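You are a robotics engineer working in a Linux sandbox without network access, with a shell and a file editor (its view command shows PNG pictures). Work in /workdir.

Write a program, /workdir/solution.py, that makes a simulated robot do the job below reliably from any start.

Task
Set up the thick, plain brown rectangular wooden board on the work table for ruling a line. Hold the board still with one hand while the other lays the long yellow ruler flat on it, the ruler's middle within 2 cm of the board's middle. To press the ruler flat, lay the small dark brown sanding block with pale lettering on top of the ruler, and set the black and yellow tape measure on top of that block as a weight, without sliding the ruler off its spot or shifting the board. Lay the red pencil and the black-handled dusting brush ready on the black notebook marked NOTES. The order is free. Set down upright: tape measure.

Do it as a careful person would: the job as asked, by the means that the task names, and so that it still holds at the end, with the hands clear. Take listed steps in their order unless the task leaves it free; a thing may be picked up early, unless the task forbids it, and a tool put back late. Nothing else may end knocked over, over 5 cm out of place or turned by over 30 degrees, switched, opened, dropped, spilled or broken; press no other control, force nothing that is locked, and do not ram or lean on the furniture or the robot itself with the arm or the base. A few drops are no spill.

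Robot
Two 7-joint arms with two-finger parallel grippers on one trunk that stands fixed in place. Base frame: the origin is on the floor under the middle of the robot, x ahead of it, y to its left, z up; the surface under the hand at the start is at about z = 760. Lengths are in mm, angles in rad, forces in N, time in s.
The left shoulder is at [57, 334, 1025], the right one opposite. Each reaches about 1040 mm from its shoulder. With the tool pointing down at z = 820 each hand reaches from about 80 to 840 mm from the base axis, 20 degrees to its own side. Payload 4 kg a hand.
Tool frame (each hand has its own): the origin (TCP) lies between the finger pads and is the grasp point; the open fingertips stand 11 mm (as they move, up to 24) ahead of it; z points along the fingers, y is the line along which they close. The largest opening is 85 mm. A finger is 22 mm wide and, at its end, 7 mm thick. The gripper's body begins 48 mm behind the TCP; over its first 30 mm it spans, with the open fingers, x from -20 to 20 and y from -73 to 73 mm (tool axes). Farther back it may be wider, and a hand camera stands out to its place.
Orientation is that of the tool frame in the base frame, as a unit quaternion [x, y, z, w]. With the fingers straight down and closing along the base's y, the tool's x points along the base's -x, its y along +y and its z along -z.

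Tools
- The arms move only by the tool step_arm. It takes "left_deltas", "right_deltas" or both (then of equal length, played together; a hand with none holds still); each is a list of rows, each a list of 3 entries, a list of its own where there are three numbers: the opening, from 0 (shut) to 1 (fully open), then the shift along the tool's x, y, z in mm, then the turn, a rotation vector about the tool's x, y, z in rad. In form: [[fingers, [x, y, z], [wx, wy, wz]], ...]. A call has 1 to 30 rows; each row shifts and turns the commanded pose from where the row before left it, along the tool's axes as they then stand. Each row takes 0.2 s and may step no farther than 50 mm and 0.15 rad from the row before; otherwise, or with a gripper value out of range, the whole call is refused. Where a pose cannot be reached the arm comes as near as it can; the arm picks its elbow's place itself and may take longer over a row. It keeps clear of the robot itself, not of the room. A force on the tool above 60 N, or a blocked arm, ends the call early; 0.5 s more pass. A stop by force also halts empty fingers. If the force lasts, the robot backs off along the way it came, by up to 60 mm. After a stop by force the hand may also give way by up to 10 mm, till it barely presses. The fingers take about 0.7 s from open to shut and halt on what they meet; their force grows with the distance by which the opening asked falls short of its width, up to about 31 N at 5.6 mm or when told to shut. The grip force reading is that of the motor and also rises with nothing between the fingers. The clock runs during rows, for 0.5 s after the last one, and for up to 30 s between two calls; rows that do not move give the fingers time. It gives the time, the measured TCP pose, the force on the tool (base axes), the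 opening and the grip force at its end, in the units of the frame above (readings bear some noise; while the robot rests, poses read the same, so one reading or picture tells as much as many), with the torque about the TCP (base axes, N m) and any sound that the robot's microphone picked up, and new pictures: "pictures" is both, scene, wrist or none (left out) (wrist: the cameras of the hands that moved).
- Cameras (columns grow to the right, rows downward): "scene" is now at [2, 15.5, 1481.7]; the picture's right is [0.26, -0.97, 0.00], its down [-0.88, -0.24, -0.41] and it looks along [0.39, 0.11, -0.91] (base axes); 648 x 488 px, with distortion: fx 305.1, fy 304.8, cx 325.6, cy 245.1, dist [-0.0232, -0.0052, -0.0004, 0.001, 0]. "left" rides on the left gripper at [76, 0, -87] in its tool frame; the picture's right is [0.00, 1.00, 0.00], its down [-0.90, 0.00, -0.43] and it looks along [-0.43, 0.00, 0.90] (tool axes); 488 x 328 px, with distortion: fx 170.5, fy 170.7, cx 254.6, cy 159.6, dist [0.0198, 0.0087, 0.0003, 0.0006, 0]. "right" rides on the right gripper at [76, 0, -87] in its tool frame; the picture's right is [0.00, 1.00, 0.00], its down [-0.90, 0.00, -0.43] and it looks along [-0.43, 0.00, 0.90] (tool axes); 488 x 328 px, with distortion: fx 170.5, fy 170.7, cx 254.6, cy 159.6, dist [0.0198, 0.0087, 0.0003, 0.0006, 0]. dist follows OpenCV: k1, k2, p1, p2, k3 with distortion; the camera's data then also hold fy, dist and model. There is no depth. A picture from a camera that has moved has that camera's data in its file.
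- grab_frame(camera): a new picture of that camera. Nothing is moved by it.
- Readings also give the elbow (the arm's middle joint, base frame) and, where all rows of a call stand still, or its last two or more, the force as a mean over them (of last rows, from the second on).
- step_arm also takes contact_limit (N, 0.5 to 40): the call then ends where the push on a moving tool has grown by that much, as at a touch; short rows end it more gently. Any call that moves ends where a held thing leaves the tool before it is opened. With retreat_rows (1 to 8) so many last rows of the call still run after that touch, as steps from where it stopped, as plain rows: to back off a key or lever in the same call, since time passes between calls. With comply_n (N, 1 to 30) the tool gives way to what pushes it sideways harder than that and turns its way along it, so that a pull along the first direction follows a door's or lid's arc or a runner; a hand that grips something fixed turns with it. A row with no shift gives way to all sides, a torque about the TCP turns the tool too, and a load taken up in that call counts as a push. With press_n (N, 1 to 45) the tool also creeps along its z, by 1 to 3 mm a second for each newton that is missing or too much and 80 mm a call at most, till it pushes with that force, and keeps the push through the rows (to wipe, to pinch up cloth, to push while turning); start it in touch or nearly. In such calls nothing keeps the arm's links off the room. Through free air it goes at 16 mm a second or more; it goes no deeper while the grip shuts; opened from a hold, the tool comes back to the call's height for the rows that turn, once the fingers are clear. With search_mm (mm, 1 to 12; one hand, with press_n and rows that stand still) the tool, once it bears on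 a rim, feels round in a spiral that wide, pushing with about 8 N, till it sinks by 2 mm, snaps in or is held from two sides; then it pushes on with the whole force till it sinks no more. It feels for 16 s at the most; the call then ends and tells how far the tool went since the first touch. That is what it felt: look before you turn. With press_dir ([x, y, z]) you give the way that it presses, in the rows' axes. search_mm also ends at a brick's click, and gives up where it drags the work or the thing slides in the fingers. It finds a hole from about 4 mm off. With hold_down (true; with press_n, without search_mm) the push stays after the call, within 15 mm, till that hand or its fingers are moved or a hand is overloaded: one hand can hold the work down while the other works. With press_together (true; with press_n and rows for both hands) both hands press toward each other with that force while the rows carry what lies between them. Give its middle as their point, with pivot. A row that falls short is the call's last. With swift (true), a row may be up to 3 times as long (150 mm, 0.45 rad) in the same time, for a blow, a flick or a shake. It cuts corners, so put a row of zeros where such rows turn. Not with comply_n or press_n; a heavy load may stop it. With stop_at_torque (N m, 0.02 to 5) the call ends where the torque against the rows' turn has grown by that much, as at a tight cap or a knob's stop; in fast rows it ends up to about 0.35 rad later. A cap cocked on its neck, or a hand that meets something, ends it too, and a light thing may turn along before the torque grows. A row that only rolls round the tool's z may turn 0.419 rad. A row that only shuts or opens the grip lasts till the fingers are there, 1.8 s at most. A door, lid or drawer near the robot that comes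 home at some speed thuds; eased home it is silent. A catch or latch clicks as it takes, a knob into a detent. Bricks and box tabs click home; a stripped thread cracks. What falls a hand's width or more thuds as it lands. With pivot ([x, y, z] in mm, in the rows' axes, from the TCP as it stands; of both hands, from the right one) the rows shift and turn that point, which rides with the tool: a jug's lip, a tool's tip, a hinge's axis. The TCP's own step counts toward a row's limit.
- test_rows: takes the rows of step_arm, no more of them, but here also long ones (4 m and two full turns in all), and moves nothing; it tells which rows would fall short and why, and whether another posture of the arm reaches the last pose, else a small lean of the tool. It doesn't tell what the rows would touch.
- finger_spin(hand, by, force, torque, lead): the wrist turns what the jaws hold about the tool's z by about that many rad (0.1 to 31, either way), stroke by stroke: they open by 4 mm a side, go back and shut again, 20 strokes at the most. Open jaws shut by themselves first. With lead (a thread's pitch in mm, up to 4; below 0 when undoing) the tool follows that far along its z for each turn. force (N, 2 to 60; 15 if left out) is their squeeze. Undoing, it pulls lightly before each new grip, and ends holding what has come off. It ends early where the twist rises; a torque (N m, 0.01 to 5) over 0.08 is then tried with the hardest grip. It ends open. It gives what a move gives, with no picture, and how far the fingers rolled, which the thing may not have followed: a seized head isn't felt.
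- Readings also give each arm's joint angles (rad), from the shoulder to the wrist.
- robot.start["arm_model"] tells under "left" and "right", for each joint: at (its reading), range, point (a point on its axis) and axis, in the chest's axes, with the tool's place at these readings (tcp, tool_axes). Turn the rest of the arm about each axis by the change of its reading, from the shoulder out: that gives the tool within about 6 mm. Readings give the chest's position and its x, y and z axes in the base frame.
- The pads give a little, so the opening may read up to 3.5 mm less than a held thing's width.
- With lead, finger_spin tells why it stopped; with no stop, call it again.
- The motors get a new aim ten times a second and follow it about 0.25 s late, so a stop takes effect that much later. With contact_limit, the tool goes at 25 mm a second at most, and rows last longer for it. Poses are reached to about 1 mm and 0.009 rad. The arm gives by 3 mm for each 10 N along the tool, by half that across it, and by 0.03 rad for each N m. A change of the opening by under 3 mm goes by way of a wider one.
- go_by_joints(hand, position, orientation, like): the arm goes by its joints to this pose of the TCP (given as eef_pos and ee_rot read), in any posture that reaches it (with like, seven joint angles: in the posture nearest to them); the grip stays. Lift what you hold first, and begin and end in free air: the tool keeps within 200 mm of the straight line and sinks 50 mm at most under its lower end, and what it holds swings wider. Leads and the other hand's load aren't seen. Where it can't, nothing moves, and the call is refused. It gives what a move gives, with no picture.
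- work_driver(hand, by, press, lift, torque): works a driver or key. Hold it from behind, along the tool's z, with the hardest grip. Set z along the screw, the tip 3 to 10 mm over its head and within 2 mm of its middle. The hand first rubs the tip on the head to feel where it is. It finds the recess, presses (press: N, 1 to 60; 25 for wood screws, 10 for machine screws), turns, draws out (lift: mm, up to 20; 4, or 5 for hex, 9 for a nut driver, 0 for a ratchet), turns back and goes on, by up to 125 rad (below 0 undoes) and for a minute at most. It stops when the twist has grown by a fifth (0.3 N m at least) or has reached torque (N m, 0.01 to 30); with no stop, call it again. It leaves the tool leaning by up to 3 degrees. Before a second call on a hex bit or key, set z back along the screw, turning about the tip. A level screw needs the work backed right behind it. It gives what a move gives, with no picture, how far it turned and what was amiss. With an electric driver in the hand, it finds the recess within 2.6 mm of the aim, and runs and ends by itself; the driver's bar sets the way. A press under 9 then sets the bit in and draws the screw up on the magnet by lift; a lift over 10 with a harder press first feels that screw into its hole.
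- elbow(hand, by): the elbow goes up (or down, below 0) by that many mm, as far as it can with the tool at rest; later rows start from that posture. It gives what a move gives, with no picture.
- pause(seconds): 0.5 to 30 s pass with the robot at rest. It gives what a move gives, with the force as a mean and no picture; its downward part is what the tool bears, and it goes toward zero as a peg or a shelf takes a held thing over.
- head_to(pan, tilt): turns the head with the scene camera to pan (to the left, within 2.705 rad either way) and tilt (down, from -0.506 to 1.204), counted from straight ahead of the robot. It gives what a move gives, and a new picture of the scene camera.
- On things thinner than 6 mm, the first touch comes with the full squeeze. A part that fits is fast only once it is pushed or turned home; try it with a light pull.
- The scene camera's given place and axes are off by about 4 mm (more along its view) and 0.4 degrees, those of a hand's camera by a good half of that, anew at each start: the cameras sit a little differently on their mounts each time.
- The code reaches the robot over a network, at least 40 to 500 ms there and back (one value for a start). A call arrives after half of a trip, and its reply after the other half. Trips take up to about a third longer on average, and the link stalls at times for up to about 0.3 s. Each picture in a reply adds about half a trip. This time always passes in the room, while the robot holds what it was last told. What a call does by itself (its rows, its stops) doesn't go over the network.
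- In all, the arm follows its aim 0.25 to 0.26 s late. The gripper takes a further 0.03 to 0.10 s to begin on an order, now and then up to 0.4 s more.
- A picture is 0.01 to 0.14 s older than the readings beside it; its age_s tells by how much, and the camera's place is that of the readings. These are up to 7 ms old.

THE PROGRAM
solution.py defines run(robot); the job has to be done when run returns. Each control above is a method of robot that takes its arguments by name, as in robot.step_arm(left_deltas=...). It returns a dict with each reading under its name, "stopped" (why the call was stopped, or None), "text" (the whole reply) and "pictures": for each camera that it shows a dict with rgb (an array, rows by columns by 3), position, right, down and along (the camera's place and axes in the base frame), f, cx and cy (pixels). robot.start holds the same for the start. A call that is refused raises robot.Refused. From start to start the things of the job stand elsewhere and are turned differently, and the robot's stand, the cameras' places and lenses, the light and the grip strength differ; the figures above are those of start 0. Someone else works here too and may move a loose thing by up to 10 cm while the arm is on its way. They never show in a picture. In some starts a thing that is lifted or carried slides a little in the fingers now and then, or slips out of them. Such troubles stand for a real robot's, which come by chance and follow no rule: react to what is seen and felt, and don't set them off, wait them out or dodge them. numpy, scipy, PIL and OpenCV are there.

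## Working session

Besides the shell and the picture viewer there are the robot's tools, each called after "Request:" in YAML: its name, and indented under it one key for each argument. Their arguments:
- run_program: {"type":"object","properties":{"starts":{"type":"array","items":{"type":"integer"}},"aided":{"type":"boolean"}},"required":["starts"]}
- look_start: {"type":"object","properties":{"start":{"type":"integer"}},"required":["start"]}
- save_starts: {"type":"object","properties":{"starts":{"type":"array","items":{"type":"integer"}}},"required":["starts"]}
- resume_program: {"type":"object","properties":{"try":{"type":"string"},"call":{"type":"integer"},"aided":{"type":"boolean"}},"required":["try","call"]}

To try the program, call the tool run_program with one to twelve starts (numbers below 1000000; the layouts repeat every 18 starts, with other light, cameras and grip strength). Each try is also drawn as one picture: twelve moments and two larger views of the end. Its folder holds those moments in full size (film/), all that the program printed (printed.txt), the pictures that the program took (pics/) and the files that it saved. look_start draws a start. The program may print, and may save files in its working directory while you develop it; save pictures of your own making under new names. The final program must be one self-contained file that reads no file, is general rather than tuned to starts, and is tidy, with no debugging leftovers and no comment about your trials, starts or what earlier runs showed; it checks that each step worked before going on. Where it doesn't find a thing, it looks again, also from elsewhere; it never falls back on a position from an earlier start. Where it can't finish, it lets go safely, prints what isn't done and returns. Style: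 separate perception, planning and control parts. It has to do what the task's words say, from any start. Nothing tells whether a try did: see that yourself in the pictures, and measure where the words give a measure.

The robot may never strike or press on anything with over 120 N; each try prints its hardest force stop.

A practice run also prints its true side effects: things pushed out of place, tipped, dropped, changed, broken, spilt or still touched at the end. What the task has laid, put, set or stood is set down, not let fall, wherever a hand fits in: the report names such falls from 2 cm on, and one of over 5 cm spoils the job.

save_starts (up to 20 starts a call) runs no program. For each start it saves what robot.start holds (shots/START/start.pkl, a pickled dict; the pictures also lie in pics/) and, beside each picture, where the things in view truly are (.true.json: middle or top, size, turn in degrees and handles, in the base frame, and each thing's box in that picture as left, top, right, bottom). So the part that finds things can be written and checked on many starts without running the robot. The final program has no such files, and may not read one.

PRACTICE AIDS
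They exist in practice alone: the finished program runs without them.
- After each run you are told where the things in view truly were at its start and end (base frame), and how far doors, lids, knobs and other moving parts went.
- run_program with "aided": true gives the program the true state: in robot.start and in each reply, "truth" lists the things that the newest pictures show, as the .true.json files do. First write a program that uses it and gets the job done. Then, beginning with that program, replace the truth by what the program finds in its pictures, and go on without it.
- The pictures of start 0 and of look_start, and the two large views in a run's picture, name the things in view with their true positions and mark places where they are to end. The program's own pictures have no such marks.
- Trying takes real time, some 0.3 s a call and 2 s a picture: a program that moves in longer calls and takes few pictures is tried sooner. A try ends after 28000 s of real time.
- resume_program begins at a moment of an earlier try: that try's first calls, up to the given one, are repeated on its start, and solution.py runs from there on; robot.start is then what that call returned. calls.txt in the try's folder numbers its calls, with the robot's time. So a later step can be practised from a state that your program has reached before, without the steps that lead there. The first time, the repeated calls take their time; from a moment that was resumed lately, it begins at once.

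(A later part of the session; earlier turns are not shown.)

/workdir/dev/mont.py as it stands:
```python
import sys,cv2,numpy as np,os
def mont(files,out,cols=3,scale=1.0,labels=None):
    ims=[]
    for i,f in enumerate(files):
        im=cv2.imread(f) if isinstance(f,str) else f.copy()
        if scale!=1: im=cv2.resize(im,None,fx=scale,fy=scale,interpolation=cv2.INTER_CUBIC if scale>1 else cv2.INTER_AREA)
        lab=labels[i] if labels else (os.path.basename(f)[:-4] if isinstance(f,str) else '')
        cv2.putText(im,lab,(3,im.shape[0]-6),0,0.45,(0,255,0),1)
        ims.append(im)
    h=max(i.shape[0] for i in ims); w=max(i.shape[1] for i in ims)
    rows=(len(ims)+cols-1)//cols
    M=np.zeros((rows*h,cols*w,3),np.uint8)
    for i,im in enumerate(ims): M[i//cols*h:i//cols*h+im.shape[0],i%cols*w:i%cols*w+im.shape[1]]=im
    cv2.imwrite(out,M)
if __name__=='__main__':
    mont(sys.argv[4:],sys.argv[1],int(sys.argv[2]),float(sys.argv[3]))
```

Request:
run_program:
  starts: [300,301,302,303,304,305,306,307]
  aided: true

```text
start 300: the program ran to its end; ended at 250 s after 101 calls; force stops 0; side effects: none; picture: runs/038_start300/film.png
truly, at the start (base frame, mm): ruler middle [297.0, 269.0, 761.0], turned -90.0 degrees; mahogany blank middle [416.0, 136.0, 775.0], turned 78.0 degrees; sanding block middle [885.0, -330.0, 766.0], turned -86.0 degrees; tape measure middle [361.0, 355.0, 793.0], turned -68.0 degrees; pencil middle [296.0, -44.0, 764.0], turned -102.0 degrees; notebook middle [466.0, -194.0, 766.0], turned -111.0 degrees; dusting brush middle [747.0, 107.0, 771.0], turned -15.0 degrees; oil spray button middle [760.0, -200.0, 877.0], slid to -0.0 (shut 0.0, open 5.0); microfibre cloth middle [691.0, -144.0, 778.0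], its own corners [[621.0, -85.0, 793.0], [637.0, -217.0, 763.0], [778.0, -159.0, 777.0], [742.0, -93.0, 786.0]], 43% lying open; fretboard oil bottle middle [760.0, -200.0, 813.0], turned 175.0 degrees; parts box lid middle [810.0, -188.0, 783.0], turned -84.0 degrees; long hex key middle [735.0, 283.0, 766.0], turned -67.0 degrees; small parts box middle [810.0, -188.0, 770.0], turned -84.0 degrees; wrench case lid middle [720.0, 307.0, 765.0], turned to 180.0 degrees (shut 0.0, open 180.0); file case lid middle [721.0, -12.0, 763.0], turned to 180.0 degrees (shut 0.0, open 180.0); guitar pick middle [719.0, 313.0, 764.0], turned -85.0 degrees
truly, at the end (base frame, mm): ruler middle [416.0, 137.0, 791.0], turned -101.0 degrees; mahogany blank middle [416.0, 136.0, 775.0], turned 78.0 degrees; sanding block middle [416.0, 137.0, 799.0], turned -3.0 degrees; tape measure middle [410.0, 139.0, 839.0], turned -100.0 degrees; pencil middle [296.0, -44.0, 764.0], turned -102.0 degrees; notebook middle [466.0, -194.0, 766.0], turned -111.0 degrees; dusting brush middle [747.0, 107.0, 771.0], turned -15.0 degrees
truly, parts that move: oil spray button slides from 0 (shut) to 5 (open) mm: -0 at the start, -0 to -0 on the way, -0 at the end; wrench case lid turns from 0 (shut) to 180 (open) degrees: 180 at the start, 180 to 180 on the way, 180 at the end; file case lid turns from 0 (shut) to 180 (open) degrees: 180 at the start, 180 to 180 on the way, 180 at the end; sanitiser lid turns from 0 (shut) to 100 (open) degrees: -0 at the start, -0 to -0 on the way, -0 at the end; winder chuck turns from 0 (shut) to 360 (open) degrees: -0 at the start, -0 to -0 on the way, -0 at the end; sanitiser start button slides from 0 (shut) to 1 (open) mm: -0 at the start, -0 to -0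 on the way, -0 at the end; winder trigger slides from 0 (shut) to 4 (open) mm: -0 at the start, -0 to -0 on the way, -0 at the end; sixth tuning peg turns from 0 (shut) to 360 (open) degrees: 0 at the start, 0 to 0 on the way, 0 at the end
TEST drop at 1 from the edge, height 84
Setback: the tape measure slipped out of the fingers.
Done.

start 301: the program ran to its end; ended at 217 s after 89 calls; force stops 0; side effects: none; picture: runs/038_start301/film.png
truly, at the start (base frame, mm): ruler middle [438.0, 380.0, 761.0], turned -90.0 degrees; mahogany blank middle [414.0, 67.0, 775.0], turned 153.0 degrees; sanding block middle [885.0, -330.0, 766.0], turned -86.0 degrees; tape measure middle [310.0, 242.0, 793.0], turned -59.0 degrees; pencil middle [350.0, -141.0, 764.0], turned 90.0 degrees; notebook middle [473.0, -196.0, 766.0], turned -180.0 degrees; dusting brush middle [747.0, 107.0, 771.0], turned -15.0 degrees; long hex key middle [735.0, 283.0, 766.0], turned -67.0 degrees; wrench case lid middle [720.0, 307.0, 765.0], turned to 180.0 degrees (shut 0.0, open 180.0); guitar pick middle [719.0, 313.0, 764.0], turned -85.0 degrees; file case lid middle [721.0, -12.0, 763.0], turned to 180.0 degrees (shut 0.0, open 180.0); long hex bit middle [775.0, 280.0, 783.0], turned -90.0 degrees; oil spray button middle [760.0, -200.0, 877.0], slid to -0.0 (shut 0.0, open 5.0); long hex bit middle [783.0, 280.0, 783.0], turned -90.0 degrees; nut file middle [764.0, -17.0, 766.0], turned -89.0 degrees; long hex bit middle [791.0, 280.0, 783.0], turned -90.0 degrees
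truly, at the end (base frame, mm): ruler middle [413.0, 61.0, 791.0], turned -27.0 degrees; mahogany blank middle [414.0, 67.0, 775.0], turned 153.0 degrees; sanding block middle [410.0, 54.0, 799.0], turned -116.0 degrees; tape measure middle [409.0, 67.0, 839.0], turned -27.0 degrees; pencil middle [350.0, -141.0, 764.0], turned 90.0 degrees; notebook middle [473.0, -196.0, 766.0], turned -180.0 degrees; dusting brush middle [747.0, 107.0, 771.0], turned -15.0 degrees
truly, parts that move: wrench case lid turns from 0 (shut) to 180 (open) degrees: 180 at the start, 180 to 180 on the way, 180 at the end; file case lid turns from 0 (shut) to 180 (open) degrees: 180 at the start, 180 to 180 on the way, 180 at the end; oil spray button slides from 0 (shut) to 5 (open) mm: -0 at the start, -0 to -0 on the way, -0 at the end; sanitiser lid turns from 0 (shut) to 100 (open) degrees: -0 at the start, -0 to -0 on the way, -0 at the end; winder chuck turns from 0 (shut) to 360 (open) degrees: -0 at the start, -0 to -0 on the way, -0 at the end; sanitiser start button slides from 0 (shut) to 1 (open) mm: -0 at the start, -0 to -0 on the way, -0 at the end; winder trigger slides from 0 (shut) to 4 (open) mm: -0 at the start, -0 to -0 on the way, -0 at the end; sixth tuning peg turns from 0 (shut) to 360 (open) degrees: 0 at the start, 0 to 0 on the way, 0 at the end
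TEST drop at -23 from the edge, height 84
Done.

start 302: the program ran to its end; ended at 212 s after 98 calls; force stops 0; side effects: none; picture: runs/038_start302/film.png
truly, at the start (base frame, mm): ruler middle [430.0, 577.0, 761.0], turned -90.0 degrees; mahogany blank middle [380.0, 80.0, 775.0], turned -90.0 degrees; sanding block middle [835.0, -330.0, 766.0], turned -86.0 degrees; tape measure middle [416.0, 261.0, 793.0], turned -180.0 degrees; pencil middle [267.0, 153.0, 764.0], turned -99.0 degrees; notebook middle [365.0, -170.0, 766.0], turned 39.0 degrees; dusting brush middle [697.0, 107.0, 771.0], turned -15.0 degrees; oil spray button middle [710.0, -200.0, 877.0], slid to -0.0 (shut 0.0, open 5.0); wrench case lid middle [670.0, 307.0, 765.0], turned to 180.0 degrees (shut 0.0, open 180.0); guitar pick middle [669.0, 313.0, 764.0], turned -85.0 degrees; long hex key middle [685.0, 283.0, 766.0], turned -67.0 degrees; sanitiser lid middle [654.0, 424.0, 781.0], turned to -0.0 degrees (shut 0.0, open 100.0); microfibre cloth middle [641.0, -144.0, 778.0], its own corners [[571.0, -85.0, 793.0], [587.0, -217.0, 763.0], [728.0, -159.0, 777.0], [692.0, -93.0, 786.0]], 43% lying open; sanitiser start button middle [682.0, 426.0, 787.0], slid to -0.0 (shut 0.0, open 1.0); long hex bit middle [725.0, 280.0, 783.0], turned -90.0 degrees; sanitiser box middle [657.0, 424.0, 765.0], turned -90.0 degrees
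truly, at the end (base frame, mm): ruler middle [379.0, 82.0, 791.0], turned -89.0 degrees; mahogany blank middle [380.0, 79.0, 775.0], turned -90.0 degrees; sanding block middle [377.0, 78.0, 799.0], turned 1.0 degrees; tape measure middle [375.0, 81.0, 839.0], turned -89.0 degrees; pencil middle [267.0, 153.0, 764.0], turned -99.0 degrees; notebook middle [365.0, -170.0, 766.0], turned 39.0 degrees; dusting brush middle [697.0, 107.0, 771.0], turned -15.0 degrees
truly, parts that move: oil spray button slides from 0 (shut) to 5 (open) mm: -0 at the start, -0 to -0 on the way, -0 at the end; wrench case lid turns from 0 (shut) to 180 (open) degrees: 180 at the start, 180 to 180 on the way, 180 at the end; sanitiser lid turns from 0 (shut) to 100 (open) degrees: -0 at the start, -0 to -0 on the way, -0 at the end; sanitiser start button slides from 0 (shut) to 1 (open) mm: -0 at the start, -0 to -0 on the way, -0 at the end; file case lid turns from 0 (shut) to 180 (open) degrees: 180 at the start, 180 to 180 on the way, 180 at the end; winder chuck turns from 0 (shut) to 360 (open) degrees: -0 at the start, -0 to -0 on the way, -0 at the end; sixth tuning peg turns from 0 (shut) to 360 (open) degrees: 0 at the start, 0 to 0 on the way, 0 at the end; fifth tuning peg turns from 0 (shut) to 360 (open) degrees: 0 at the start, 0 to 0 on the way, 0 at the end
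TEST drop at 31 from the edge, height 68
Setback: the tape measure slipped out of the fingers.
Done.

start 303: the program ran to its end; ended at 313 s after 151 calls; force stops 0; side effects: none; picture: runs/038_start303/film.png
truly, at the start (base frame, mm): ruler middle [316.0, 375.0, 761.0], turned -90.0 degrees; mahogany blank middle [377.0, 90.0, 775.0], turned 149.0 degrees; sanding block middle [885.0, -330.0, 766.0], turned -86.0 degrees; tape measure middle [428.0, 314.0, 793.0], turned -171.0 degrees; pencil middle [420.0, -60.0, 764.0], turned 0.0 degrees; notebook middle [451.0, -203.0, 766.0], turned -105.0 degrees; dusting brush middle [747.0, 107.0, 771.0], turned -15.0 degrees; oil spray button middle [760.0, -200.0, 877.0], slid to -0.0 (shut 0.0, open 5.0); long hex key middle [735.0, 283.0, 766.0], turned -67.0 degrees; microfibre cloth middle [691.0, -144.0, 778.0], its own corners [[621.0, -85.0, 793.0], [637.0, -217.0, 763.0], [778.0, -159.0, 777.0], [742.0, -93.0, 786.0]], 43% lying open; wrench case lid middle [720.0, 307.0, 765.0], turned to 180.0 degrees (shut 0.0, open 180.0); guitar pick middle [719.0, 313.0, 764.0], turned -85.0 degrees; long hex bit middle [775.0, 280.0, 783.0], turned -90.0 degrees; fretboard oil bottle middle [760.0, -200.0, 813.0], turned 175.0 degrees; long hex bit middle [783.0, 280.0, 783.0], turned -90.0 degrees; long hex bit middle [791.0, 280.0, 783.0], turned -90.0 degrees
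truly, at the end (base frame, mm): ruler middle [381.0, 92.0, 791.0], turned -32.0 degrees; mahogany blank middle [377.0, 90.0, 775.0], turned 149.0 degrees; sanding block middle [382.0, 96.0, 799.0], turned -122.0 degrees; tape measure middle [382.0, 100.0, 839.0], turned 148.0 degrees; pencil middle [420.0, -60.0, 764.0], turned 0.0 degrees; notebook middle [451.0, -203.0, 766.0], turned -105.0 degrees; dusting brush middle [747.0, 107.0, 771.0], turned -15.0 degrees
truly, parts that move: oil spray button slides from 0 (shut) to 5 (open) mm: -0 at the start, -0 to -0 on the way, -0 at the end; wrench case lid turns from 0 (shut) to 180 (open) degrees: 180 at the start, 180 to 180 on the way, 180 at the end; sanitiser lid turns from 0 (shut) to 100 (open) degrees: -0 at the start, -0 to -0 on the way, -0 at the end; winder chuck turns from 0 (shut) to 360 (open) degrees: -0 at the start, -0 to -0 on the way, -0 at the end; file case lid turns from 0 (shut) to 180 (open) degrees: 180 at the start, 180 to 180 on the way, 180 at the end; sixth tuning peg turns from 0 (shut) to 360 (open) degrees: 0 at the start, 0 to 0 on the way, 0 at the end; fifth tuning peg turns from 0 (shut) to 360 (open) degrees: 0 at the start, 0 to 0 on the way, 0 at the end; fourth tuning peg turns from 0 (shut) to 360 (open) degrees: 0 at the start, 0 to 0 on the way, 0 at the end
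Setback: the sanding block slipped out of the fingers.
TEST drop at 8 from the edge, height 84
Setback: the tape measure slipped out of the fingers.
Done.

start 304: the program ran to its end; ended at 372 s after 155 calls; force stops 0; side effects: tape measure tipped; picture: runs/038_start304/film.png
truly, at the start (base frame, mm): ruler middle [278.0, 337.0, 761.0], turned -90.0 degrees; mahogany blank middle [380.0, 130.0, 775.0], turned -90.0 degrees; sanding block middle [835.0, -280.0, 766.0], turned -86.0 degrees; tape measure middle [373.0, 286.0, 793.0], turned -83.0 degrees; pencil middle [360.0, -3.0, 764.0], turned -177.0 degrees; notebook middle [442.0, -152.0, 766.0], turned 82.0 degrees; dusting brush middle [697.0, 157.0, 771.0], turned -15.0 degrees; oil spray button middle [710.0, -150.0, 877.0], slid to -0.0 (shut 0.0, open 5.0); wrench case lid middle [670.0, 357.0, 765.0], turned to 180.0 degrees (shut 0.0, open 180.0); guitar pick middle [669.0, 363.0, 764.0], turned -85.0 degrees; long hex key middle [685.0, 333.0, 766.0], turned -67.0 degrees; microfibre cloth middle [641.0, -94.0, 778.0], its own corners [[571.0, -35.0, 793.0], [587.0, -167.0, 763.0], [728.0, -109.0, 777.0], [692.0, -43.0, 786.0]], 43% lying open; long hex bit middle [725.0, 330.0, 783.0], turned -90.0 degrees; sanitiser lid middle [654.0, 474.0, 781.0], turned to -0.0 degrees (shut 0.0, open 100.0); fretboard oil bottle middle [710.0, -150.0, 813.0], turned 175.0 degrees; long hex bit middle [733.0, 330.0, 783.0], turned -90.0 degrees
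truly, at the end (base frame, mm): ruler middle [374.0, 132.0, 791.0], turned -88.0 degrees; mahogany blank middle [380.0, 130.0, 775.0], turned -90.0 degrees; sanding block middle [371.0, 138.0, 799.0], turned 2.0 degrees; tape measure middle [370.0, 150.0, 840.0], turned -89.0 degrees; pencil middle [360.0, -3.0, 764.0], turned -177.0 degrees; notebook middle [442.0, -152.0, 766.0], turned 82.0 degrees; dusting brush middle [697.0, 157.0, 771.0], turned -15.0 degrees
truly, parts that move: oil spray button slides from 0 (shut) to 5 (open) mm: -0 at the start, -0 to -0 on the way, -0 at the end; wrench case lid turns from 0 (shut) to 180 (open) degrees: 180 at the start, 180 to 180 on the way, 180 at the end; sanitiser lid turns from 0 (shut) to 100 (open) degrees: -0 at the start, -0 to -0 on the way, -0 at the end; file case lid turns from 0 (shut) to 180 (open) degrees: 180 at the start, 180 to 180 on the way, 180 at the end; sanitiser start button slides from 0 (shut) to 1 (open) mm: -0 at the start, -0 to -0 on the way, -0 at the end; winder chuck turns from 0 (shut) to 360 (open) degrees: -0 at the start, -0 to -0 on the way, -0 at the end; winder trigger slides from 0 (shut) to 4 (open) mm: -0 at the start, -0 to -0 on the way, -0 at the end; sixth tuning peg turns from 0 (shut) to 360 (open) degrees: 0 at the start, 0 to 0 on the way, 0 at the end
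TEST drop at 19 from the edge, height 68
Setback: the tape measure slipped out of the fingers.
Setback: the tape measure has moved.
Setback: the fingers met the tape measure.
Setback: the tape measure has moved.
Setback: the tape measure has moved.
Setback: the tape measure has moved.
Setback: the tape measure has moved.
Done.

start 305: the program ran to its end; ended at 361 s after 145 calls; force stops 0; side effects: none; picture: runs/038_start305/film.png
truly, at the start (base frame, mm): ruler middle [259.0, 567.0, 761.0], turned -90.0 degrees; mahogany blank middle [258.0, 194.0, 775.0], turned 77.0 degrees; sanding block middle [785.0, -330.0, 766.0], turned -86.0 degrees; tape measure middle [347.0, 408.0, 793.0], turned -54.0 degrees; pencil middle [245.0, 39.0, 764.0], turned -170.0 degrees; notebook middle [274.0, -187.0, 766.0], turned -79.0 degrees; dusting brush middle [647.0, 107.0, 771.0], turned -15.0 degrees; oil spray button middle [661.0, -200.0, 877.0], slid to -0.0 (shut 0.0, open 5.0); microfibre cloth middle [591.0, -144.0, 778.0], its own corners [[521.0, -85.0, 793.0], [537.0, -217.0, 763.0], [679.0, -158.0, 777.0], [642.0, -93.0, 786.0]], 43% lying open; fretboard oil bottle middle [661.0, -200.0, 813.0], turned 175.0 degrees; bench tuner middle [510.0, 925.0, 777.0], turned -82.0 degrees; file case lid middle [621.0, -12.0, 763.0], turned to 180.0 degrees (shut 0.0, open 180.0); winder chuck middle [604.0, 496.0, 785.0], turned to -0.0 degrees (shut 0.0, open 360.0); parts box lid middle [710.0, -188.0, 783.0], turned -84.0 degrees; grey table runner middle [587.0, 470.0, 761.0], turned -93.0 degrees; string winder middle [676.0, 540.0, 784.0], turned 78.0 degrees
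truly, at the end (base frame, mm): ruler middle [258.0, 183.0, 791.0], turned -102.0 degrees; mahogany blank middle [258.0, 194.0, 775.0], turned 77.0 degrees; sanding block middle [259.0, 187.0, 799.0], turned -16.0 degrees; tape measure middle [266.0, 196.0, 839.0], turned -102.0 degrees; pencil middle [245.0, 39.0, 764.0], turned -170.0 degrees; notebook middle [274.0, -187.0, 766.0], turned -79.0 degrees; dusting brush middle [647.0, 107.0, 771.0], turned -15.0 degrees; bench tuner middle [510.0, 925.0, 777.0], turned -82.0 degrees
truly, parts that move: oil spray button slides from 0 (shut) to 5 (open) mm: -0 at the start, -0 to -0 on the way, -0 at the end; file case lid turns from 0 (shut) to 180 (open) degrees: 180 at the start, 180 to 180 on the way, 180 at the end; winder chuck turns from 0 (shut) to 360 (open) degrees: -0 at the start, -0 to -0 on the way, -0 at the end; sanitiser lid turns from 0 (shut) to 100 (open) degrees: -0 at the start, -0 to -0 on the way, -0 at the end; sanitiser start button slides from 0 (shut) to 1 (open) mm: -0 at the start, -0 to -0 on the way, -0 at the end; wrench case lid turns from 0 (shut) to 180 (open) degrees: 180 at the start, 180 to 180 on the way, 180 at the end; winder trigger slides from 0 (shut) to 4 (open) mm: -0 at the start, -0 to -0 on the way, -0 at the end; capo lever turns from 0 (shut) to 30 (open) degrees: -0 at the start, -0 to -0 on the way, -0 at the end
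TEST drop at 5 from the edge, height 84
Setback: the tape measure slipped out of the fingers.
Done.

start 306: the program ran to its end; ended at 337 s after 141 calls; force stops 0; side effects: none; picture: runs/038_start306/film.png
truly, at the start (base frame, mm): ruler middle [226.0, 494.0, 761.0], turned -90.0 degrees; mahogany blank middle [309.0, 138.0, 775.0], turned -85.0 degrees; sanding block middle [785.0, -280.0, 766.0], turned -86.0 degrees; tape measure middle [368.0, 338.0, 793.0], turned -111.0 degrees; pencil middle [403.0, -4.0, 764.0], turned -169.0 degrees; notebook middle [362.0, -157.0, 766.0], turned 61.0 degrees; dusting brush middle [647.0, 157.0, 771.0], turned -15.0 degrees; oil spray button middle [660.0, -150.0, 877.0], slid to -0.0 (shut 0.0, open 5.0); wrench case lid middle [620.0, 357.0, 765.0], turned to 180.0 degrees (shut 0.0, open 180.0); guitar pick middle [619.0, 363.0, 764.0], turned -85.0 degrees; long hex key middle [635.0, 333.0, 766.0], turned -67.0 degrees; microfibre cloth middle [591.0, -94.0, 778.0], its own corners [[521.0, -35.0, 793.0], [537.0, -167.0, 763.0], [678.0, -109.0, 777.0], [642.0, -43.0, 786.0]], 43% lying open; fretboard oil bottle middle [660.0, -150.0, 813.0], turned 175.0 degrees; long hex bit middle [675.0, 330.0, 783.0], turned -90.0 degrees; sanitiser lid middle [604.0, 474.0, 781.0], turned to -0.0 degrees (shut 0.0, open 100.0); long hex bit middle [683.0, 330.0, 783.0], turned -90.0 degrees
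truly, at the end (base frame, mm): ruler middle [306.0, 136.0, 791.0], turned -86.0 degrees; mahogany blank middle [309.0, 138.0, 775.0], turned -85.0 degrees; sanding block middle [303.0, 135.0, 799.0], turned 6.0 degrees; tape measure middle [301.0, 139.0, 839.0], turned -85.0 degrees; pencil middle [403.0, -4.0, 764.0], turned -169.0 degrees; notebook middle [362.0, -157.0, 766.0], turned 61.0 degrees; dusting brush middle [647.0, 157.0, 771.0], turned -15.0 degrees; winder chuck middle [604.0, 546.0, 785.0], turned to -0.0 degrees (shut 0.0, open 360.0); grey table runner middle [587.0, 520.0, 761.0], turned -93.0 degrees
truly, parts that move: oil spray button slides from 0 (shut) to 5 (open) mm: -0 at the start, -0 to -0 on the way, -0 at the end; wrench case lid turns from 0 (shut) to 180 (open) degrees: 180 at the start, 180 to 180 on the way, 180 at the end; sanitiser lid turns from 0 (shut) to 100 (open) degrees: -0 at the start, -0 to -0 on the way, -0 at the end; winder chuck turns from 0 (shut) to 360 (open) degrees: -0 at the start, -0 to -0 on the way, -0 at the end; file case lid turns from 0 (shut) to 180 (open) degrees: 180 at the start, 180 to 180 on the way, 180 at the end; sanitiser start button slides from 0 (shut) to 1 (open) mm: -0 at the start, -0 to -0 on the way, -0 at the end; sixth tuning peg turns from 0 (shut) to 360 (open) degrees: 0 at the start, 0 to 0 on the way, 0 at the end; fifth tuning peg turns from 0 (shut) to 360 (open) degrees: 0 at the start, 0 to 0 on the way, 0 at the end
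Setback: the ruler slipped out of the fingers.
Setback: the ruler slipped out of the fingers.
TEST drop at -2 from the edge, height 84
Done.

start 307: the program ran to its end; ended at 746 s after 383 calls; force stops 0; side effects: none; picture: runs/038_start307/film.png
truly, at the start (base frame, mm): ruler middle [418.0, 381.0, 761.0], turned -90.0 degrees; mahogany blank middle [469.0, 110.0, 775.0], turned 96.0 degrees; sanding block middle [885.0, -430.0, 766.0], turned -86.0 degrees; tape measure middle [338.0, 209.0, 793.0], turned -166.0 degrees; pencil middle [384.0, -145.0, 764.0], turned 2.0 degrees; notebook middle [434.0, -281.0, 766.0], turned -107.0 degrees; dusting brush middle [747.0, 7.0, 771.0], turned -15.0 degrees; wrench case lid middle [720.0, 207.0, 765.0], turned to 180.0 degrees (shut 0.0, open 180.0); guitar pick middle [719.0, 213.0, 764.0], turned -85.0 degrees; long hex key middle [735.0, 183.0, 766.0], turned -67.0 degrees; sanitiser lid middle [704.0, 324.0, 781.0], turned to -0.0 degrees (shut 0.0, open 100.0); long hex bit middle [775.0, 180.0, 783.0], turned -90.0 degrees; long hex bit middle [783.0, 180.0, 783.0], turned -90.0 degrees; sanitiser box middle [707.0, 324.0, 765.0], turned -90.0 degrees; sanitiser start button middle [732.0, 326.0, 787.0], slid to -0.0 (shut 0.0, open 1.0); long hex bit middle [791.0, 180.0, 783.0], turned -90.0 degrees
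truly, at the end (base frame, mm): ruler middle [471.0, 107.0, 791.0], turned -84.0 degrees; mahogany blank middle [469.0, 110.0, 775.0], turned 96.0 degrees; sanding block middle [537.0, 114.0, 790.0], turned 3.0 degrees; tape measure middle [601.0, -97.0, 793.0], turned -134.0 degrees; pencil middle [384.0, -145.0, 764.0], turned 2.0 degrees; notebook middle [434.0, -281.0, 766.0], turned -107.0 degrees; dusting brush middle [748.0, 7.0, 771.0], turned -15.0 degrees
truly, parts that move: wrench case lid turns from 0 (shut) to 180 (open) degrees: 180 at the start, 180 to 180 on the way, 180 at the end; sanitiser lid turns from 0 (shut) to 100 (open) degrees: -0 at the start, -0 to -0 on the way, -0 at the end; sanitiser start button slides from 0 (shut) to 1 (open) mm: -0 at the start, -0 to -0 on the way, -0 at the end; oil spray button slides from 0 (shut) to 5 (open) mm: -0 at the start, -0 to -0 on the way, -0 at the end; winder chuck turns from 0 (shut) to 360 (open) degrees: -0 at the start, -0 to -0 on the way, -0 at the end; file case lid turns from 0 (shut) to 180 (open) degrees: 180 at the start, 180 to 180 on the way, 180 at the end; sixth tuning peg turns from 0 (shut) to 360 (open) degrees: 0 at the start, 0 to 0 on the way, 0 at the end; fifth tuning peg turns from 0 (shut) to 360 (open) degrees: 0 at the start, 0 to 0 on the way, 0 at the end
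TEST drop at -21 from the edge, height 84
Setback: the sanding block has moved.
Setback: there is no way to move the sanding block.
Setback: there is no way to move the sanding block.
Setback: the sanding block is not to be found.
Setback: the sanding block is not to be found.
Setback: there is no way to move the sanding block.
Setback: the sanding block is not to be found.
Setback: the sanding block has moved.
Setback: the sanding block has moved.
Setback: the sanding block has moved.
Setback: the fingers did not meet the sanding block.
Setback: the sanding block has moved.
Setback: the sanding block has moved.
Setback: the sanding block is not where it was.
Setback: the sanding block is not to be found.
Setback: the sanding block is not to be found.
Not done: the sanding block is not seen to lie on the ruler.
Not done: the tape measure is not seen to lie on the sanding block.
```

```bash
cd /workdir; cp solution.py test_slip.py; cp final_v25.py solution.py; awk '/TEST/{p=1} p' runs/038_start304/log.txt | grep -E "tape|PRINT|PLAN|touch|pic" | grep -v -E "near (board|ruler|sandin)" | cut -c1-135 | awk '/\] pic /{pic=$(NF-1); next} {print pic": "substr($0,index($0,"]")+1)}' | head -50; cat dev/crops.py | head -30
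```

```text
:  PRINT TEST drop at 19 from the edge, height 68
:  PRINT Setback: the tape measure slipped out of the fingers.
:  FIND tape measure
15:    near tape m [390. 189.] 109 z793 sc 0.69 seen 1.00 fit 0.69 ERR [-204.5   57.1] -7 dz 42 tilt 103
16:    any  tape m [346. 388.] 238 z760 sc 0.79 seen 1.00 fit 0.79 ERR [-6.3  9.2] -58 dz 9 tilt 103
17:    near tape m [359. 404.] 93 z760 sc 0.82 seen 1.00 fit 0.82 ERR [ 2.  -8.7] -23 dz 9 tilt 103
17:  PLAN tape measure 0.3 left [0. 0. 0. 0.] to [369. 138.] 90 806.0 hold None
18:    near tape m [353. 395.] 263 z760 sc 0.81 seen 1.00 fit 0.81 ERR [-2.8  0.6] -33 dz 9 tilt 103
18:  PRINT Setback: the tape measure has moved.
18:  PLAN tape measure 0.3 left [3.14 0.   0.   0.  ] to [369. 138.] 270 806.0 hold None
19:    near tape m [354. 393.] 260 z760 sc 0.81 seen 1.00 fit 0.81 ERR [-5.6  0.1] -36 dz 9 tilt 103
20:    near tape m [355. 392.] 257 z760 sc 0.80 seen 1.00 fit 0.80 ERR [-6.6  0.4] -39 dz 9 tilt 103
20:  PRINT Setback: the fingers met the tape measure.
20:  FIND tape measure
21:    near tape m [355. 392.] 257 z760 sc 0.82 seen 1.00 fit 0.82 ERR [-7.   0.1] -39 dz 9 tilt 103
21:  PLAN tape measure 0.5 left [0. 0. 0. 0.] to [369. 138.] 90 806.0 hold None
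22:    near tape m [341. 407.] 272 z760 sc 0.78 seen 1.00 fit 0.78 ERR [12.9  6.4] -24 dz 9 tilt 103
22:  PRINT Setback: the tape measure has moved.
22:  PLAN tape measure 0.6 left [0. 0. 0. 0.] to [369. 138.] 90 806.0 hold None
23:    near tape m [339. 407.] 274 z760 sc 0.79 seen 1.00 fit 0.79 ERR [13.3  7.5] -22 dz 9 tilt 103
24:    near tape m [352. 410.] 314 z760 sc 0.78 seen 0.98 fit 0.79 ERR [11.  -5.1] 18 dz 9 tilt 103
24:  PRINT Setback: the tape measure has moved.
24:  FIND tape measure
25:    near tape m [340. 406.] 276 z760 sc 0.79 seen 1.00 fit 0.79 ERR [12.7  7.7] -20 dz 9 tilt 103
25:  PLAN tape measure 0.6 left [0. 0. 0. 0.] to [369. 138.] 90 806.0 hold None
26:    near tape m [353. 400.] 87 z760 sc 0.82 seen 1.00 fit 0.82 ERR [ 1.3 -1.4] -29 dz 9 tilt 103
26:  PRINT Setback: the tape measure has moved.
26:  PLAN tape measure 0.3 left [0. 0. 0. 0.] to [369. 138.] 90 806.0 hold None
27:    near tape m [354. 394.] 261 z760 sc 0.81 seen 1.00 fit 0.81 ERR [-5.1 -0.2] -35 dz 9 tilt 103
27:  PRINT Setback: the tape measure has moved.
27:  PLAN tape measure 0.5 left [0. 0. 0. 0.] to [369. 138.] 90 806.0 hold None
28:    near tape m [340. 406.] 272 z760 sc 0.78 seen 1.00 fit 0.78 ERR [12.4  6.8] -24 dz 9 tilt 103
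29:    near tape m [340. 408.] 276 z760 sc 0.76 seen 1.00 fit 0.76 ERR [14.   6.2] -20 dz 9 tilt 103
30:  touch left 2.0 [ 0.49  0.15  0.01 -0.    0.  ]
31:    near tape m [372. 152.] 93 z806 sc 0.99 seen 1.00 fit 0.99 ERR [-2.4  1.7] 2 dz 9 tilt 103
32:    near tape m [357. 169.] 128 z806 sc 0.77 seen 1.00 fit 0.77 ERR [-19.  -12.8] 37 dz 9 tilt 103
33:    near tape m [377. 139.] 349 z806 sc 0.90 seen 1.00 fit 0.90 ERR [10.8  7.2] 78 dz 9 tilt 103
33:  FIND tape measure
34:    near tape m [377. 140.] 342 z806 sc 0.90 seen 1.00 fit 0.90 ERR [9.8 7. ] 71 dz 9 tilt 103
35:    near tape m [357. 169.] 128 z806 sc 0.77 seen 1.00 fit 0.77 ERR [-18.9 -12.8] 37 dz 9 tilt 103
35:  FIND tape measure
36:    near tape m [372. 138.] 277 z806 sc 0.97 seen 1.00 fit 0.97 ERR [12.  2.] 6 dz 9 tilt 103
37:    near tape m [357. 169.] 128 z806 sc 0.77 seen 1.00 fit 0.77 ERR [-19.1 -12.8] 37 dz 9 tilt 103
37:  FIND tape measure
38:    near tape m [376. 144.] 339 z806 sc 0.92 seen 1.00 fit 0.92 ERR [5.6 6.2] 68 dz 9 tilt 103
38:  PRINT Done.
"""crops.py name run:pic ...: enlarged crops round a thing's true place."""
import sys; sys.path[:0]=['/workdir/dev']
import show, lib as S, numpy as np, cv2
from mont import mont
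ims=[]; cache={}
for a in sys.argv[2:]:
    run,i=a.split(':')
    if run not in cache: cache={run:show.load(run)}
    start,arms,L=cache[run]; e=L[int(i)]; v=show.view(e,arms)
    t=[t for t in e['r']['truth'] if t['name']==sys.argv[1]][0]; c=np.array(t['centre']); p=v.project(c); r=70*v.focal_length/((c-v.position)@v.matrix[2])
    M=np.array([[150/r,0,150-p[0]*150/r],[0,150/r,150-p[1]*150/r]])
    ims.append(cv2.warpAffine(e['r']['pictures'][e['camera']]['rgb'][...,::-1].copy(),M,(300,300),flags=cv2.INTER_CUBIC))
    print(a,{k:t[k] for k in t if k not in('name','box')})
mont(ims,'/workdir/view/a.png',4,1)
```

```bash
cd /workdir && python3 dev/crops.py "tape measure" 038_start304:17 038_start304:18 038_start304:20 038_start304:24 038_start304:29 038_start304:31 038_start304:33 038_start304:36 038_start304:32 038_start304:12 038_start304:13 038_start304:14 | cut -c1-260 | sed -n '1p;6p;11p'
```

```text
038_start304:17 {'centre': [352.0, 398.0, 794.0], 'size': [72.0, 32.0, 67.0], 'yaw': 116.0, 'tilt': 103, 'foot_top_z': [751.0, 837.0]}
038_start304:31 {'centre': [370.0, 150.0, 840.0], 'size': [72.0, 32.0, 67.0], 'yaw': -89.0, 'tilt': 103, 'foot_top_z': [797.0, 883.0]}
038_start304:13 {'centre': [404.0, 517.0, 793.0], 'size': [72.0, 32.0, 67.0], 'yaw': -45.0, 'tilt': 1, 'foot_top_z': [760.0, 827.0]}
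```

View /workdir/view/a.png

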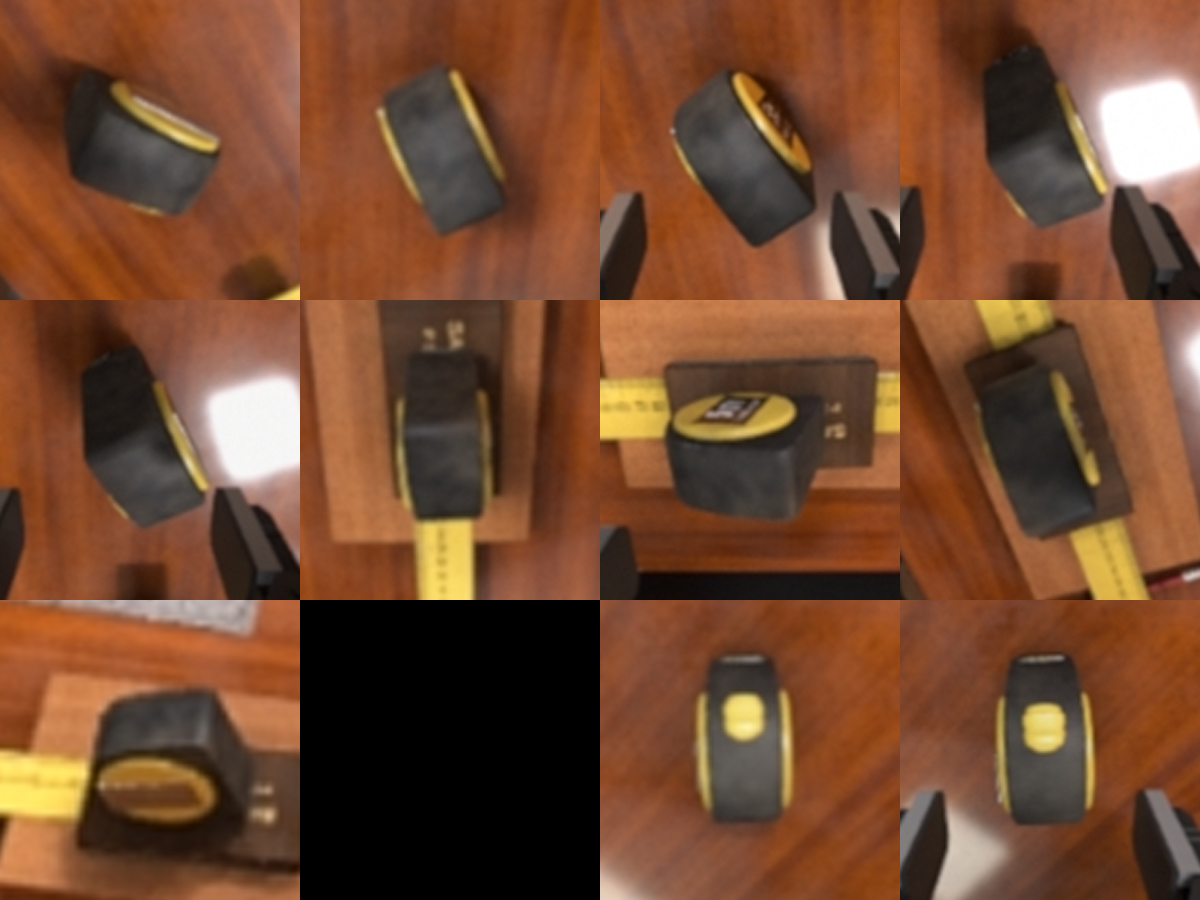

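```bash
cd /workdir && awk '/TEST/{p=1} p' runs/038_start307/log.txt | grep -E "sandin|PRINT|PLAN|touch|pic|CANNOT" | cut -c1-135 | awk '/\] pic /{pic=$(NF-1)substr($NF,1,1); next} {print pic": "substr($0,index($0,"]")+1)}' | grep -v FIND | head -44
```

```text
:  PRINT TEST drop at -21 from the edge, height 84
12r:  PRINT Setback: the sanding block has moved.
12r:  touch right 1.1 [-0.6  0.3 -0.   0.  -0. ]
14r:    near sandin [529. 115.] 95 z760 sc 0.63 seen 0.38 fit 1.10 ERR [1.  7.6] 3 dz 0 tilt 61
15r:    near sandin [530. 115.] 94 z760 sc 0.64 seen 0.38 fit 1.11 ERR [1.  7.2] 2 dz 0 tilt 61
16s:    any  sandin [1074. -155.] 113 z760 sc 0.68 seen 1.00 fit 0.68 ERR [-287.2 -527.4] 21 dz 0 tilt 61
17r:    near sandin [1048. -180.] 66 z760 sc 0.50 seen 1.00 fit 0.50 ERR [-311.4 -500.3] -26 dz 0 tilt 61
18s:    any  sandin [1043. -122.] 6 z760 sc 0.56 seen 1.00 fit 0.56 ERR [-253.2 -497.9] -86 dz 0 tilt 61
19r:    near sandin [1000. -176.] 94 z760 sc 0.53 seen 1.00 fit 0.53 ERR [-305.7 -453. ] 2 dz 0 tilt 61
20s:    any  sandin [ 554. -225.] 13 z773 sc 0.50 seen 1.00 fit 0.50 ERR [-339.4   -4.9] -79 dz 13 tilt 61
21r:    near sandin [ 570. -193.] 8 z760 sc 0.51 seen 1.00 fit 0.51 ERR [-308.1  -22.5] -84 dz 0 tilt 61
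22s:    any  sandin [ 875. -523.] 155 z760 sc 0.61 seen 1.00 fit 0.61 ERR [-648.2 -315.5] 63 dz 0 tilt 61
23r:    near sandin [1024. -557.] 7 z760 sc 0.62 seen 0.61 fit 0.76 ERR [-687.1 -463.6] -85 dz 0 tilt 61
23r:  PLAN ruler 5.4 right [ 3.14 -0.48  0.    0.  ] to [469. 112.] 95 790.0 hold [413.59 197.13 814.84   3.67   0.     0.45]
24l:  touch left -1.5 [ 0.74  0.61  0.   -0.   -0.  ]
27r:  touch right -0.3 [ 0.12 -0.2   0.   -0.   -0.  ]
27r:  touch right 0.0 [-0.26 -0.32  0.    0.   -0.  ]
28r:  PRINT Setback: there is no way to move the sanding block.
29r:    near sandin [1044. -533.] 58 z760 sc 0.43 seen 1.00 fit 0.43 ERR [-672.3 -472.3] -35 dz 0 tilt 60
30s:    any  sandin [1072. -192.] 46 z760 sc 0.52 seen 1.00 fit 0.52 ERR [-333.6 -518.3] -47 dz 0 tilt 60
31r:    near sandin [1063. -104.] 127 z760 sc 0.55 seen 1.00 fit 0.55 ERR [-244.9 -514.4] 34 dz 0 tilt 60
32s:    any  sandin [503. 212.] 91 z790 sc 0.48 seen 1.00 fit 0.48 ERR [99.7 29. ] -2 dz 30 tilt 60
33l:    near sandin [521. 157.] 92 z760 sc 0.55 seen 0.42 fit 0.74 ERR [43.9 13.3] -1 dz 0 tilt 60
34s:    any  sandin [1040. -121.] 3 z760 sc 0.45 seen 1.00 fit 0.45 ERR [-261.3 -490. ] 90 dz 0 tilt 60
35r:    near sandin [ 998. -150.] 93 z760 sc 0.52 seen 1.00 fit 0.52 ERR [-287.8 -446.4] -0 dz 0 tilt 60
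36s:    any  sandin [ 876. -523.] 155 z760 sc 0.63 seen 1.00 fit 0.63 ERR [-654.1 -305.1] 62 dz 0 tilt 60
37r:    near sandin [1023. -557.] 9 z760 sc 0.62 seen 0.61 fit 0.76 ERR [-695.  -449.8] -84 dz 0 tilt 60
37r:  PRINT Setback: there is no way to move the sanding block.
38r:    near sandin [1019. -528.] 147 z760 sc 0.42 seen 1.00 fit 0.42 ERR [-666.5 -447.6] 54 dz 0 tilt 60
39s:    any  sandin [1072. -192.] 48 z760 sc 0.41 seen 1.00 fit 0.41 ERR [-333.6 -518.5] -45 dz 0 tilt 60
40r:    near sandin [1059. -119.] 163 z760 sc 0.54 seen 1.00 fit 0.54 ERR [-260.2 -509.3] 70 dz 0 tilt 60
41s:    any  sandin [514. 129.] 54 z790 sc 0.41 seen 1.00 fit 0.41 ERR [15.9 22.1] -39 dz 30 tilt 60
42l:    near sandin [527. 114.] 94 z760 sc 0.64 seen 0.38 fit 1.14 ERR [ 0.6 10.4] 1 dz 0 tilt 60
43s:    any  sandin [ 529. -299.] 46 z773 sc 0.41 seen 1.00 fit 0.41 ERR [-412.4   30. ] -47 dz 13 tilt 60
44r:    near sandin [ 490. -163.] 87 z760 sc 0.54 seen 0.77 fit 0.57 ERR [-274.3   61.3] -6 dz 0 tilt 60
45s:    any  sandin [1041. -121.] 4 z760 sc 0.32 seen 1.00 fit 0.32 ERR [-261.5 -491.1] -89 dz 0 tilt 60
46r:    near sandin [ 998. -151.] 93 z760 sc 0.53 seen 1.00 fit 0.53 ERR [-288.2 -446.1] 0 dz 0 tilt 60
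46r:  PRINT Setback: the sanding block is not to be found.
47r:    near sandin [ 997. -151.] 93 z760 sc 0.53 seen 1.00 fit 0.53 ERR [-288.5 -445.6] 0 dz 0 tilt 60
48s:    any  sandin [1074. -260.] 96 z760 sc 0.39 seen 1.00 fit 0.39 ERR [-401.5 -516.3] 3 dz 0 tilt 60
49r:    near sandin [1040. -135.] 89 z760 sc 0.50 seen 1.00 fit 0.50 ERR [-274.5 -489.2] -4 dz 0 tilt 60
50s:    any  sandin [503. 212.] 90 z790 sc 0.37 seen 1.00 fit 0.37 ERR [99.4 29.1] -3 dz 30 tilt 60
51l:    near sandin [528. 106.] 83 z760 sc 0.57 seen 0.38 fit 0.87 ERR [-7.7  9.2] -10 dz 0 tilt 60
52s:    any  sandin [ 528. -300.] 45 z773 sc 0.29 seen 1.00 fit 0.29 ERR [-413.2   30.4] -48 dz 13 tilt 60
```

```bash
cd /workdir && python3 dev/crops.py "sanding block" 038_start307:12 038_start307:14 038_start307:16 038_start307:25 038_start307:28 038_start307:33 038_start307:42 038_start307:51 | cut -c1-260 | sed -n '1p;2p'; sed -n 1,163p src/p2_perception.py | grep -v '^$' | sed -n 5,135p
```

```text
038_start307:12 {'centre': [523.0, 114.0, 797.0], 'size': [60.0, 110.0, 13.0], 'yaw': 3.0, 'tilt': 5, 'foot_top_z': [788.0, 806.0]}
038_start307:14 {'centre': [537.0, 114.0, 790.0], 'size': [60.0, 110.0, 13.0], 'yaw': 2.0, 'tilt': 61, 'foot_top_z': [760.0, 821.0]}
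TAPE_HUB = np.array([-2.0, 0.0, 34.0])  # the middle of its discs, in the tape measure's frame
NEUTRAL = 0.4                           # the evidence of a probe that cannot be seen
def between(values, none_below, low, high, none_above):
    """1 from low to high, falling to 0 at the outer bounds."""
    return np.clip(np.minimum((values - none_below) / (low - none_below),
                              (none_above - values) / (none_above - high)), 0, 1)
def ramp(values, none, full):
    return np.clip((values - none) / (full - none), 0, 1)
def colour_features(rgb):
    """Log brightness and hue, both relative to the table's wood, and green and blue over red."""
    red, green, blue = cv2.split(cv2.GaussianBlur(rgb.astype(np.float32), (0, 0), 0.6) + 4)
    light, hue = np.log(red + green + blue), (green - blue) / np.maximum(red - blue, 12)
    wood = (blue < 0.36 * red) & (red > 60) & (np.abs(hue - 0.32) < 0.1)
    usual = [np.median(f[wood]) for f in (light, hue)] if wood.mean() > 0.02 else (5.55, 0.32)
    return cv2.merge([light - usual[0], green / red, blue / red, hue - usual[1]])
def yellow(f):
    return ramp(f[..., HUE], 0.13, 0.24) * ramp(f[..., BLUE], 0.8, 0.68) * ramp(f[..., LIGHT], -1.1, -0.7)
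def light_wood(f):
    return (between(f[..., HUE], 0, 0.04, 0.14, 0.24) * between(f[..., BLUE], 0.2, 0.28, 0.48, 0.62)
            * ramp(f[..., LIGHT], -0.5, -0.1))
def dark_wood(f):
    return (between(f[..., HUE], -0.12, -0.03, 0.2, 0.35) * between(f[..., BLUE], 0.28, 0.37, 0.6, 0.72)
            * between(f[..., LIGHT], -1.5, -1.0, 0.1, 0.5))
def grey(f):
    return between(f[..., BLUE], 0.42, 0.6, 1.15, 1.4) * between(f[..., LIGHT], -2.2, -1.6, 0.6, 1.1)
def black(f):
    return between(f[..., BLUE], 0.42, 0.6, 1.1, 1.4) * ramp(f[..., LIGHT], 0.35, 0.0)
def table_wood(f):
    """The table top, also where a sheen lies on it."""
    sheen = np.clip(f[..., LIGHT], 0, 0.6)
    return (ramp(f[..., BLUE] - 0.6 * sheen, 0.46, 0.36) * between(f[..., HUE] + 0.2 * sheen, -0.2, -0.12, 0.1, 0.2)
            * ramp(f[..., LIGHT], -1.4, -0.9))
def pale(f):
    """Glare on the table, or a pale cloth spread on it."""
    return ramp(f[..., LIGHT], -0.05, 0.25) * between(f[..., BLUE], 0.25, 0.35, 1.12, 1.25) * (1 - yellow(f))
def open_ground(f):
    return np.maximum(table_wood(f), pale(f))
def contrast(a, b):
    """Whether two colours differ as they do across the edge of a thing."""
    step = (a - b)[..., :3] * np.float32([1.0, 3.0, 2.0])
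    return ramp(np.sqrt(np.einsum("...i,...i", step, step)), 0.06, 0.36)
# A cue turns the features at a station's few probes into evidence from 0 to 1.
def patch(colour):
    """Probes of which one at least has this colour."""
    return lambda f: colour(f).max(-1)
def edge(colour):
    """A probe of this colour, and probes beyond the thing's outline that differ from it."""
    return lambda f: (0.3 + 0.7 * colour(f[..., 0, :])) * contrast(f[..., :1, :], f[..., 1:, :]).max(-1)
def plain(f):
    """Probes that are all alike."""
    return 1 - contrast(f[..., :1, :], f[..., 1:, :]).max(-1)
def red_line(f):
    """A probe that is redder than those at both its sides, on wood or on a grey ground."""
    middle, step = f[..., 0, :], (f[..., 1:, :] - f[..., :1, :]).min(-2)
    on_wood = ramp(step[..., HUE], 0.02, 0.1) * ramp(middle[..., BLUE], 0.8, 0.6)
    return (np.maximum(on_wood, ramp(step[..., GREEN], 0.01, 0.1)) * ramp(middle[..., HUE], -0.02, -0.1)
            * ramp(middle[..., GREEN], 0.98, 0.85) * ramp(middle[..., LIGHT], -1.2, -0.8))
def dark_line(f):
    """Two probes beside a line and some on it, of which one is dark and darker than those two."""
    inner, outer = f[..., 2:, LIGHT].min(-1), f[..., :2, LIGHT].min(-1)
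    return ramp(inner, 0.45, 0.05) * ramp(outer - inner, -0.15, 0.25) * grey(f[..., 2:, :]).max(-1).clip(0.3)
def lettering(f):
    """Two probes of which one is brighter than all the others."""
    return ramp(f[..., :2, LIGHT].max(-1) - f[..., 2:, LIGHT].max(-1), -0.02, 0.15)
def white_mark(f):
    """A whitish probe that is far brighter than the darkest of the others."""
    return (ramp(f[..., 0, LIGHT] - f[..., 1:, LIGHT].min(-1), 0.3, 0.8) * ramp(f[..., 0, BLUE], 0.5, 0.68)
            * ramp(f[..., 0, LIGHT], -0.2, 0.3))
@dataclass(frozen=True, eq=False)
class Part:
    """Stations on a thing that are judged together, each with its probes in the thing's frame."""
    cue: callable
    probes: np.ndarray          # stations x probes x 3
    weight: float = 1.0
    normals: np.ndarray = None  # of stations that can face away from the camera
    def thinned(self):
        """The part with fewer stations, for a first sifting."""
        if self.normals is not None:
            return self
        return replace(self, probes=self.probes[::4])
def stations(xs, ys, z, *offsets):
    """Stations on a level grid, each with probes at these offsets (or one at the station)."""
    points = np.array(list(product(xs, ys, [z])), float)
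    return points[:, None] + np.array(offsets or [(0, 0, 0)], float)
def slab_parts(thing, colour, slack):
    """A flat box of one colour: its middle, its whole top, and its four edges."""
    x, y, z = thing.length / 2, thing.width / 2, thing.height
    along, across = (np.linspace(-0.85, 0.85, int(np.clip(half / 12, 3, 9))) * half for half in (x, y))
    core = 0.6 * y * np.array([-1, 0, 1])
    parts = [Part(patch(colour), stations(core, core, z), 0.3),
             Part(patch(colour), stations(along, 0.7 * y * np.array([-1, 0, 1]), z), 1.5)]
    for sign in (-1, 1):
        step = sign * slack
        parts += [Part(edge(colour), stations(along, [sign * y], z, (0, -step, 0), (0, step, 0), (0, step, -z))),
                  Part(edge(colour), stations([sign * x], across, z, (-step, 0, 0), (step, 0, 0), (step, 0, -z)),
                       min(1.0, 2 * y / x + 0.2))]
    return parts
def board_parts(slack):
    """A light slab whose top looks a little smaller than the box around it."""
    return slab_parts(replace(BOARD, length=BOARD.length - 3, width=BOARD.width - 2), light_wood, slack + 1)
def block_parts(slack):
    """A dark slab with two lines of lettering along its middle."""
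    lines = stations(np.linspace(-27, 27, 7), [0], BLOCK.height, *[(0, y, 0) for y in (-7, 7, -22, 22)])
    return slab_parts(BLOCK, dark_wood, slack) + [Part(lettering, lines, 0.5)]
```

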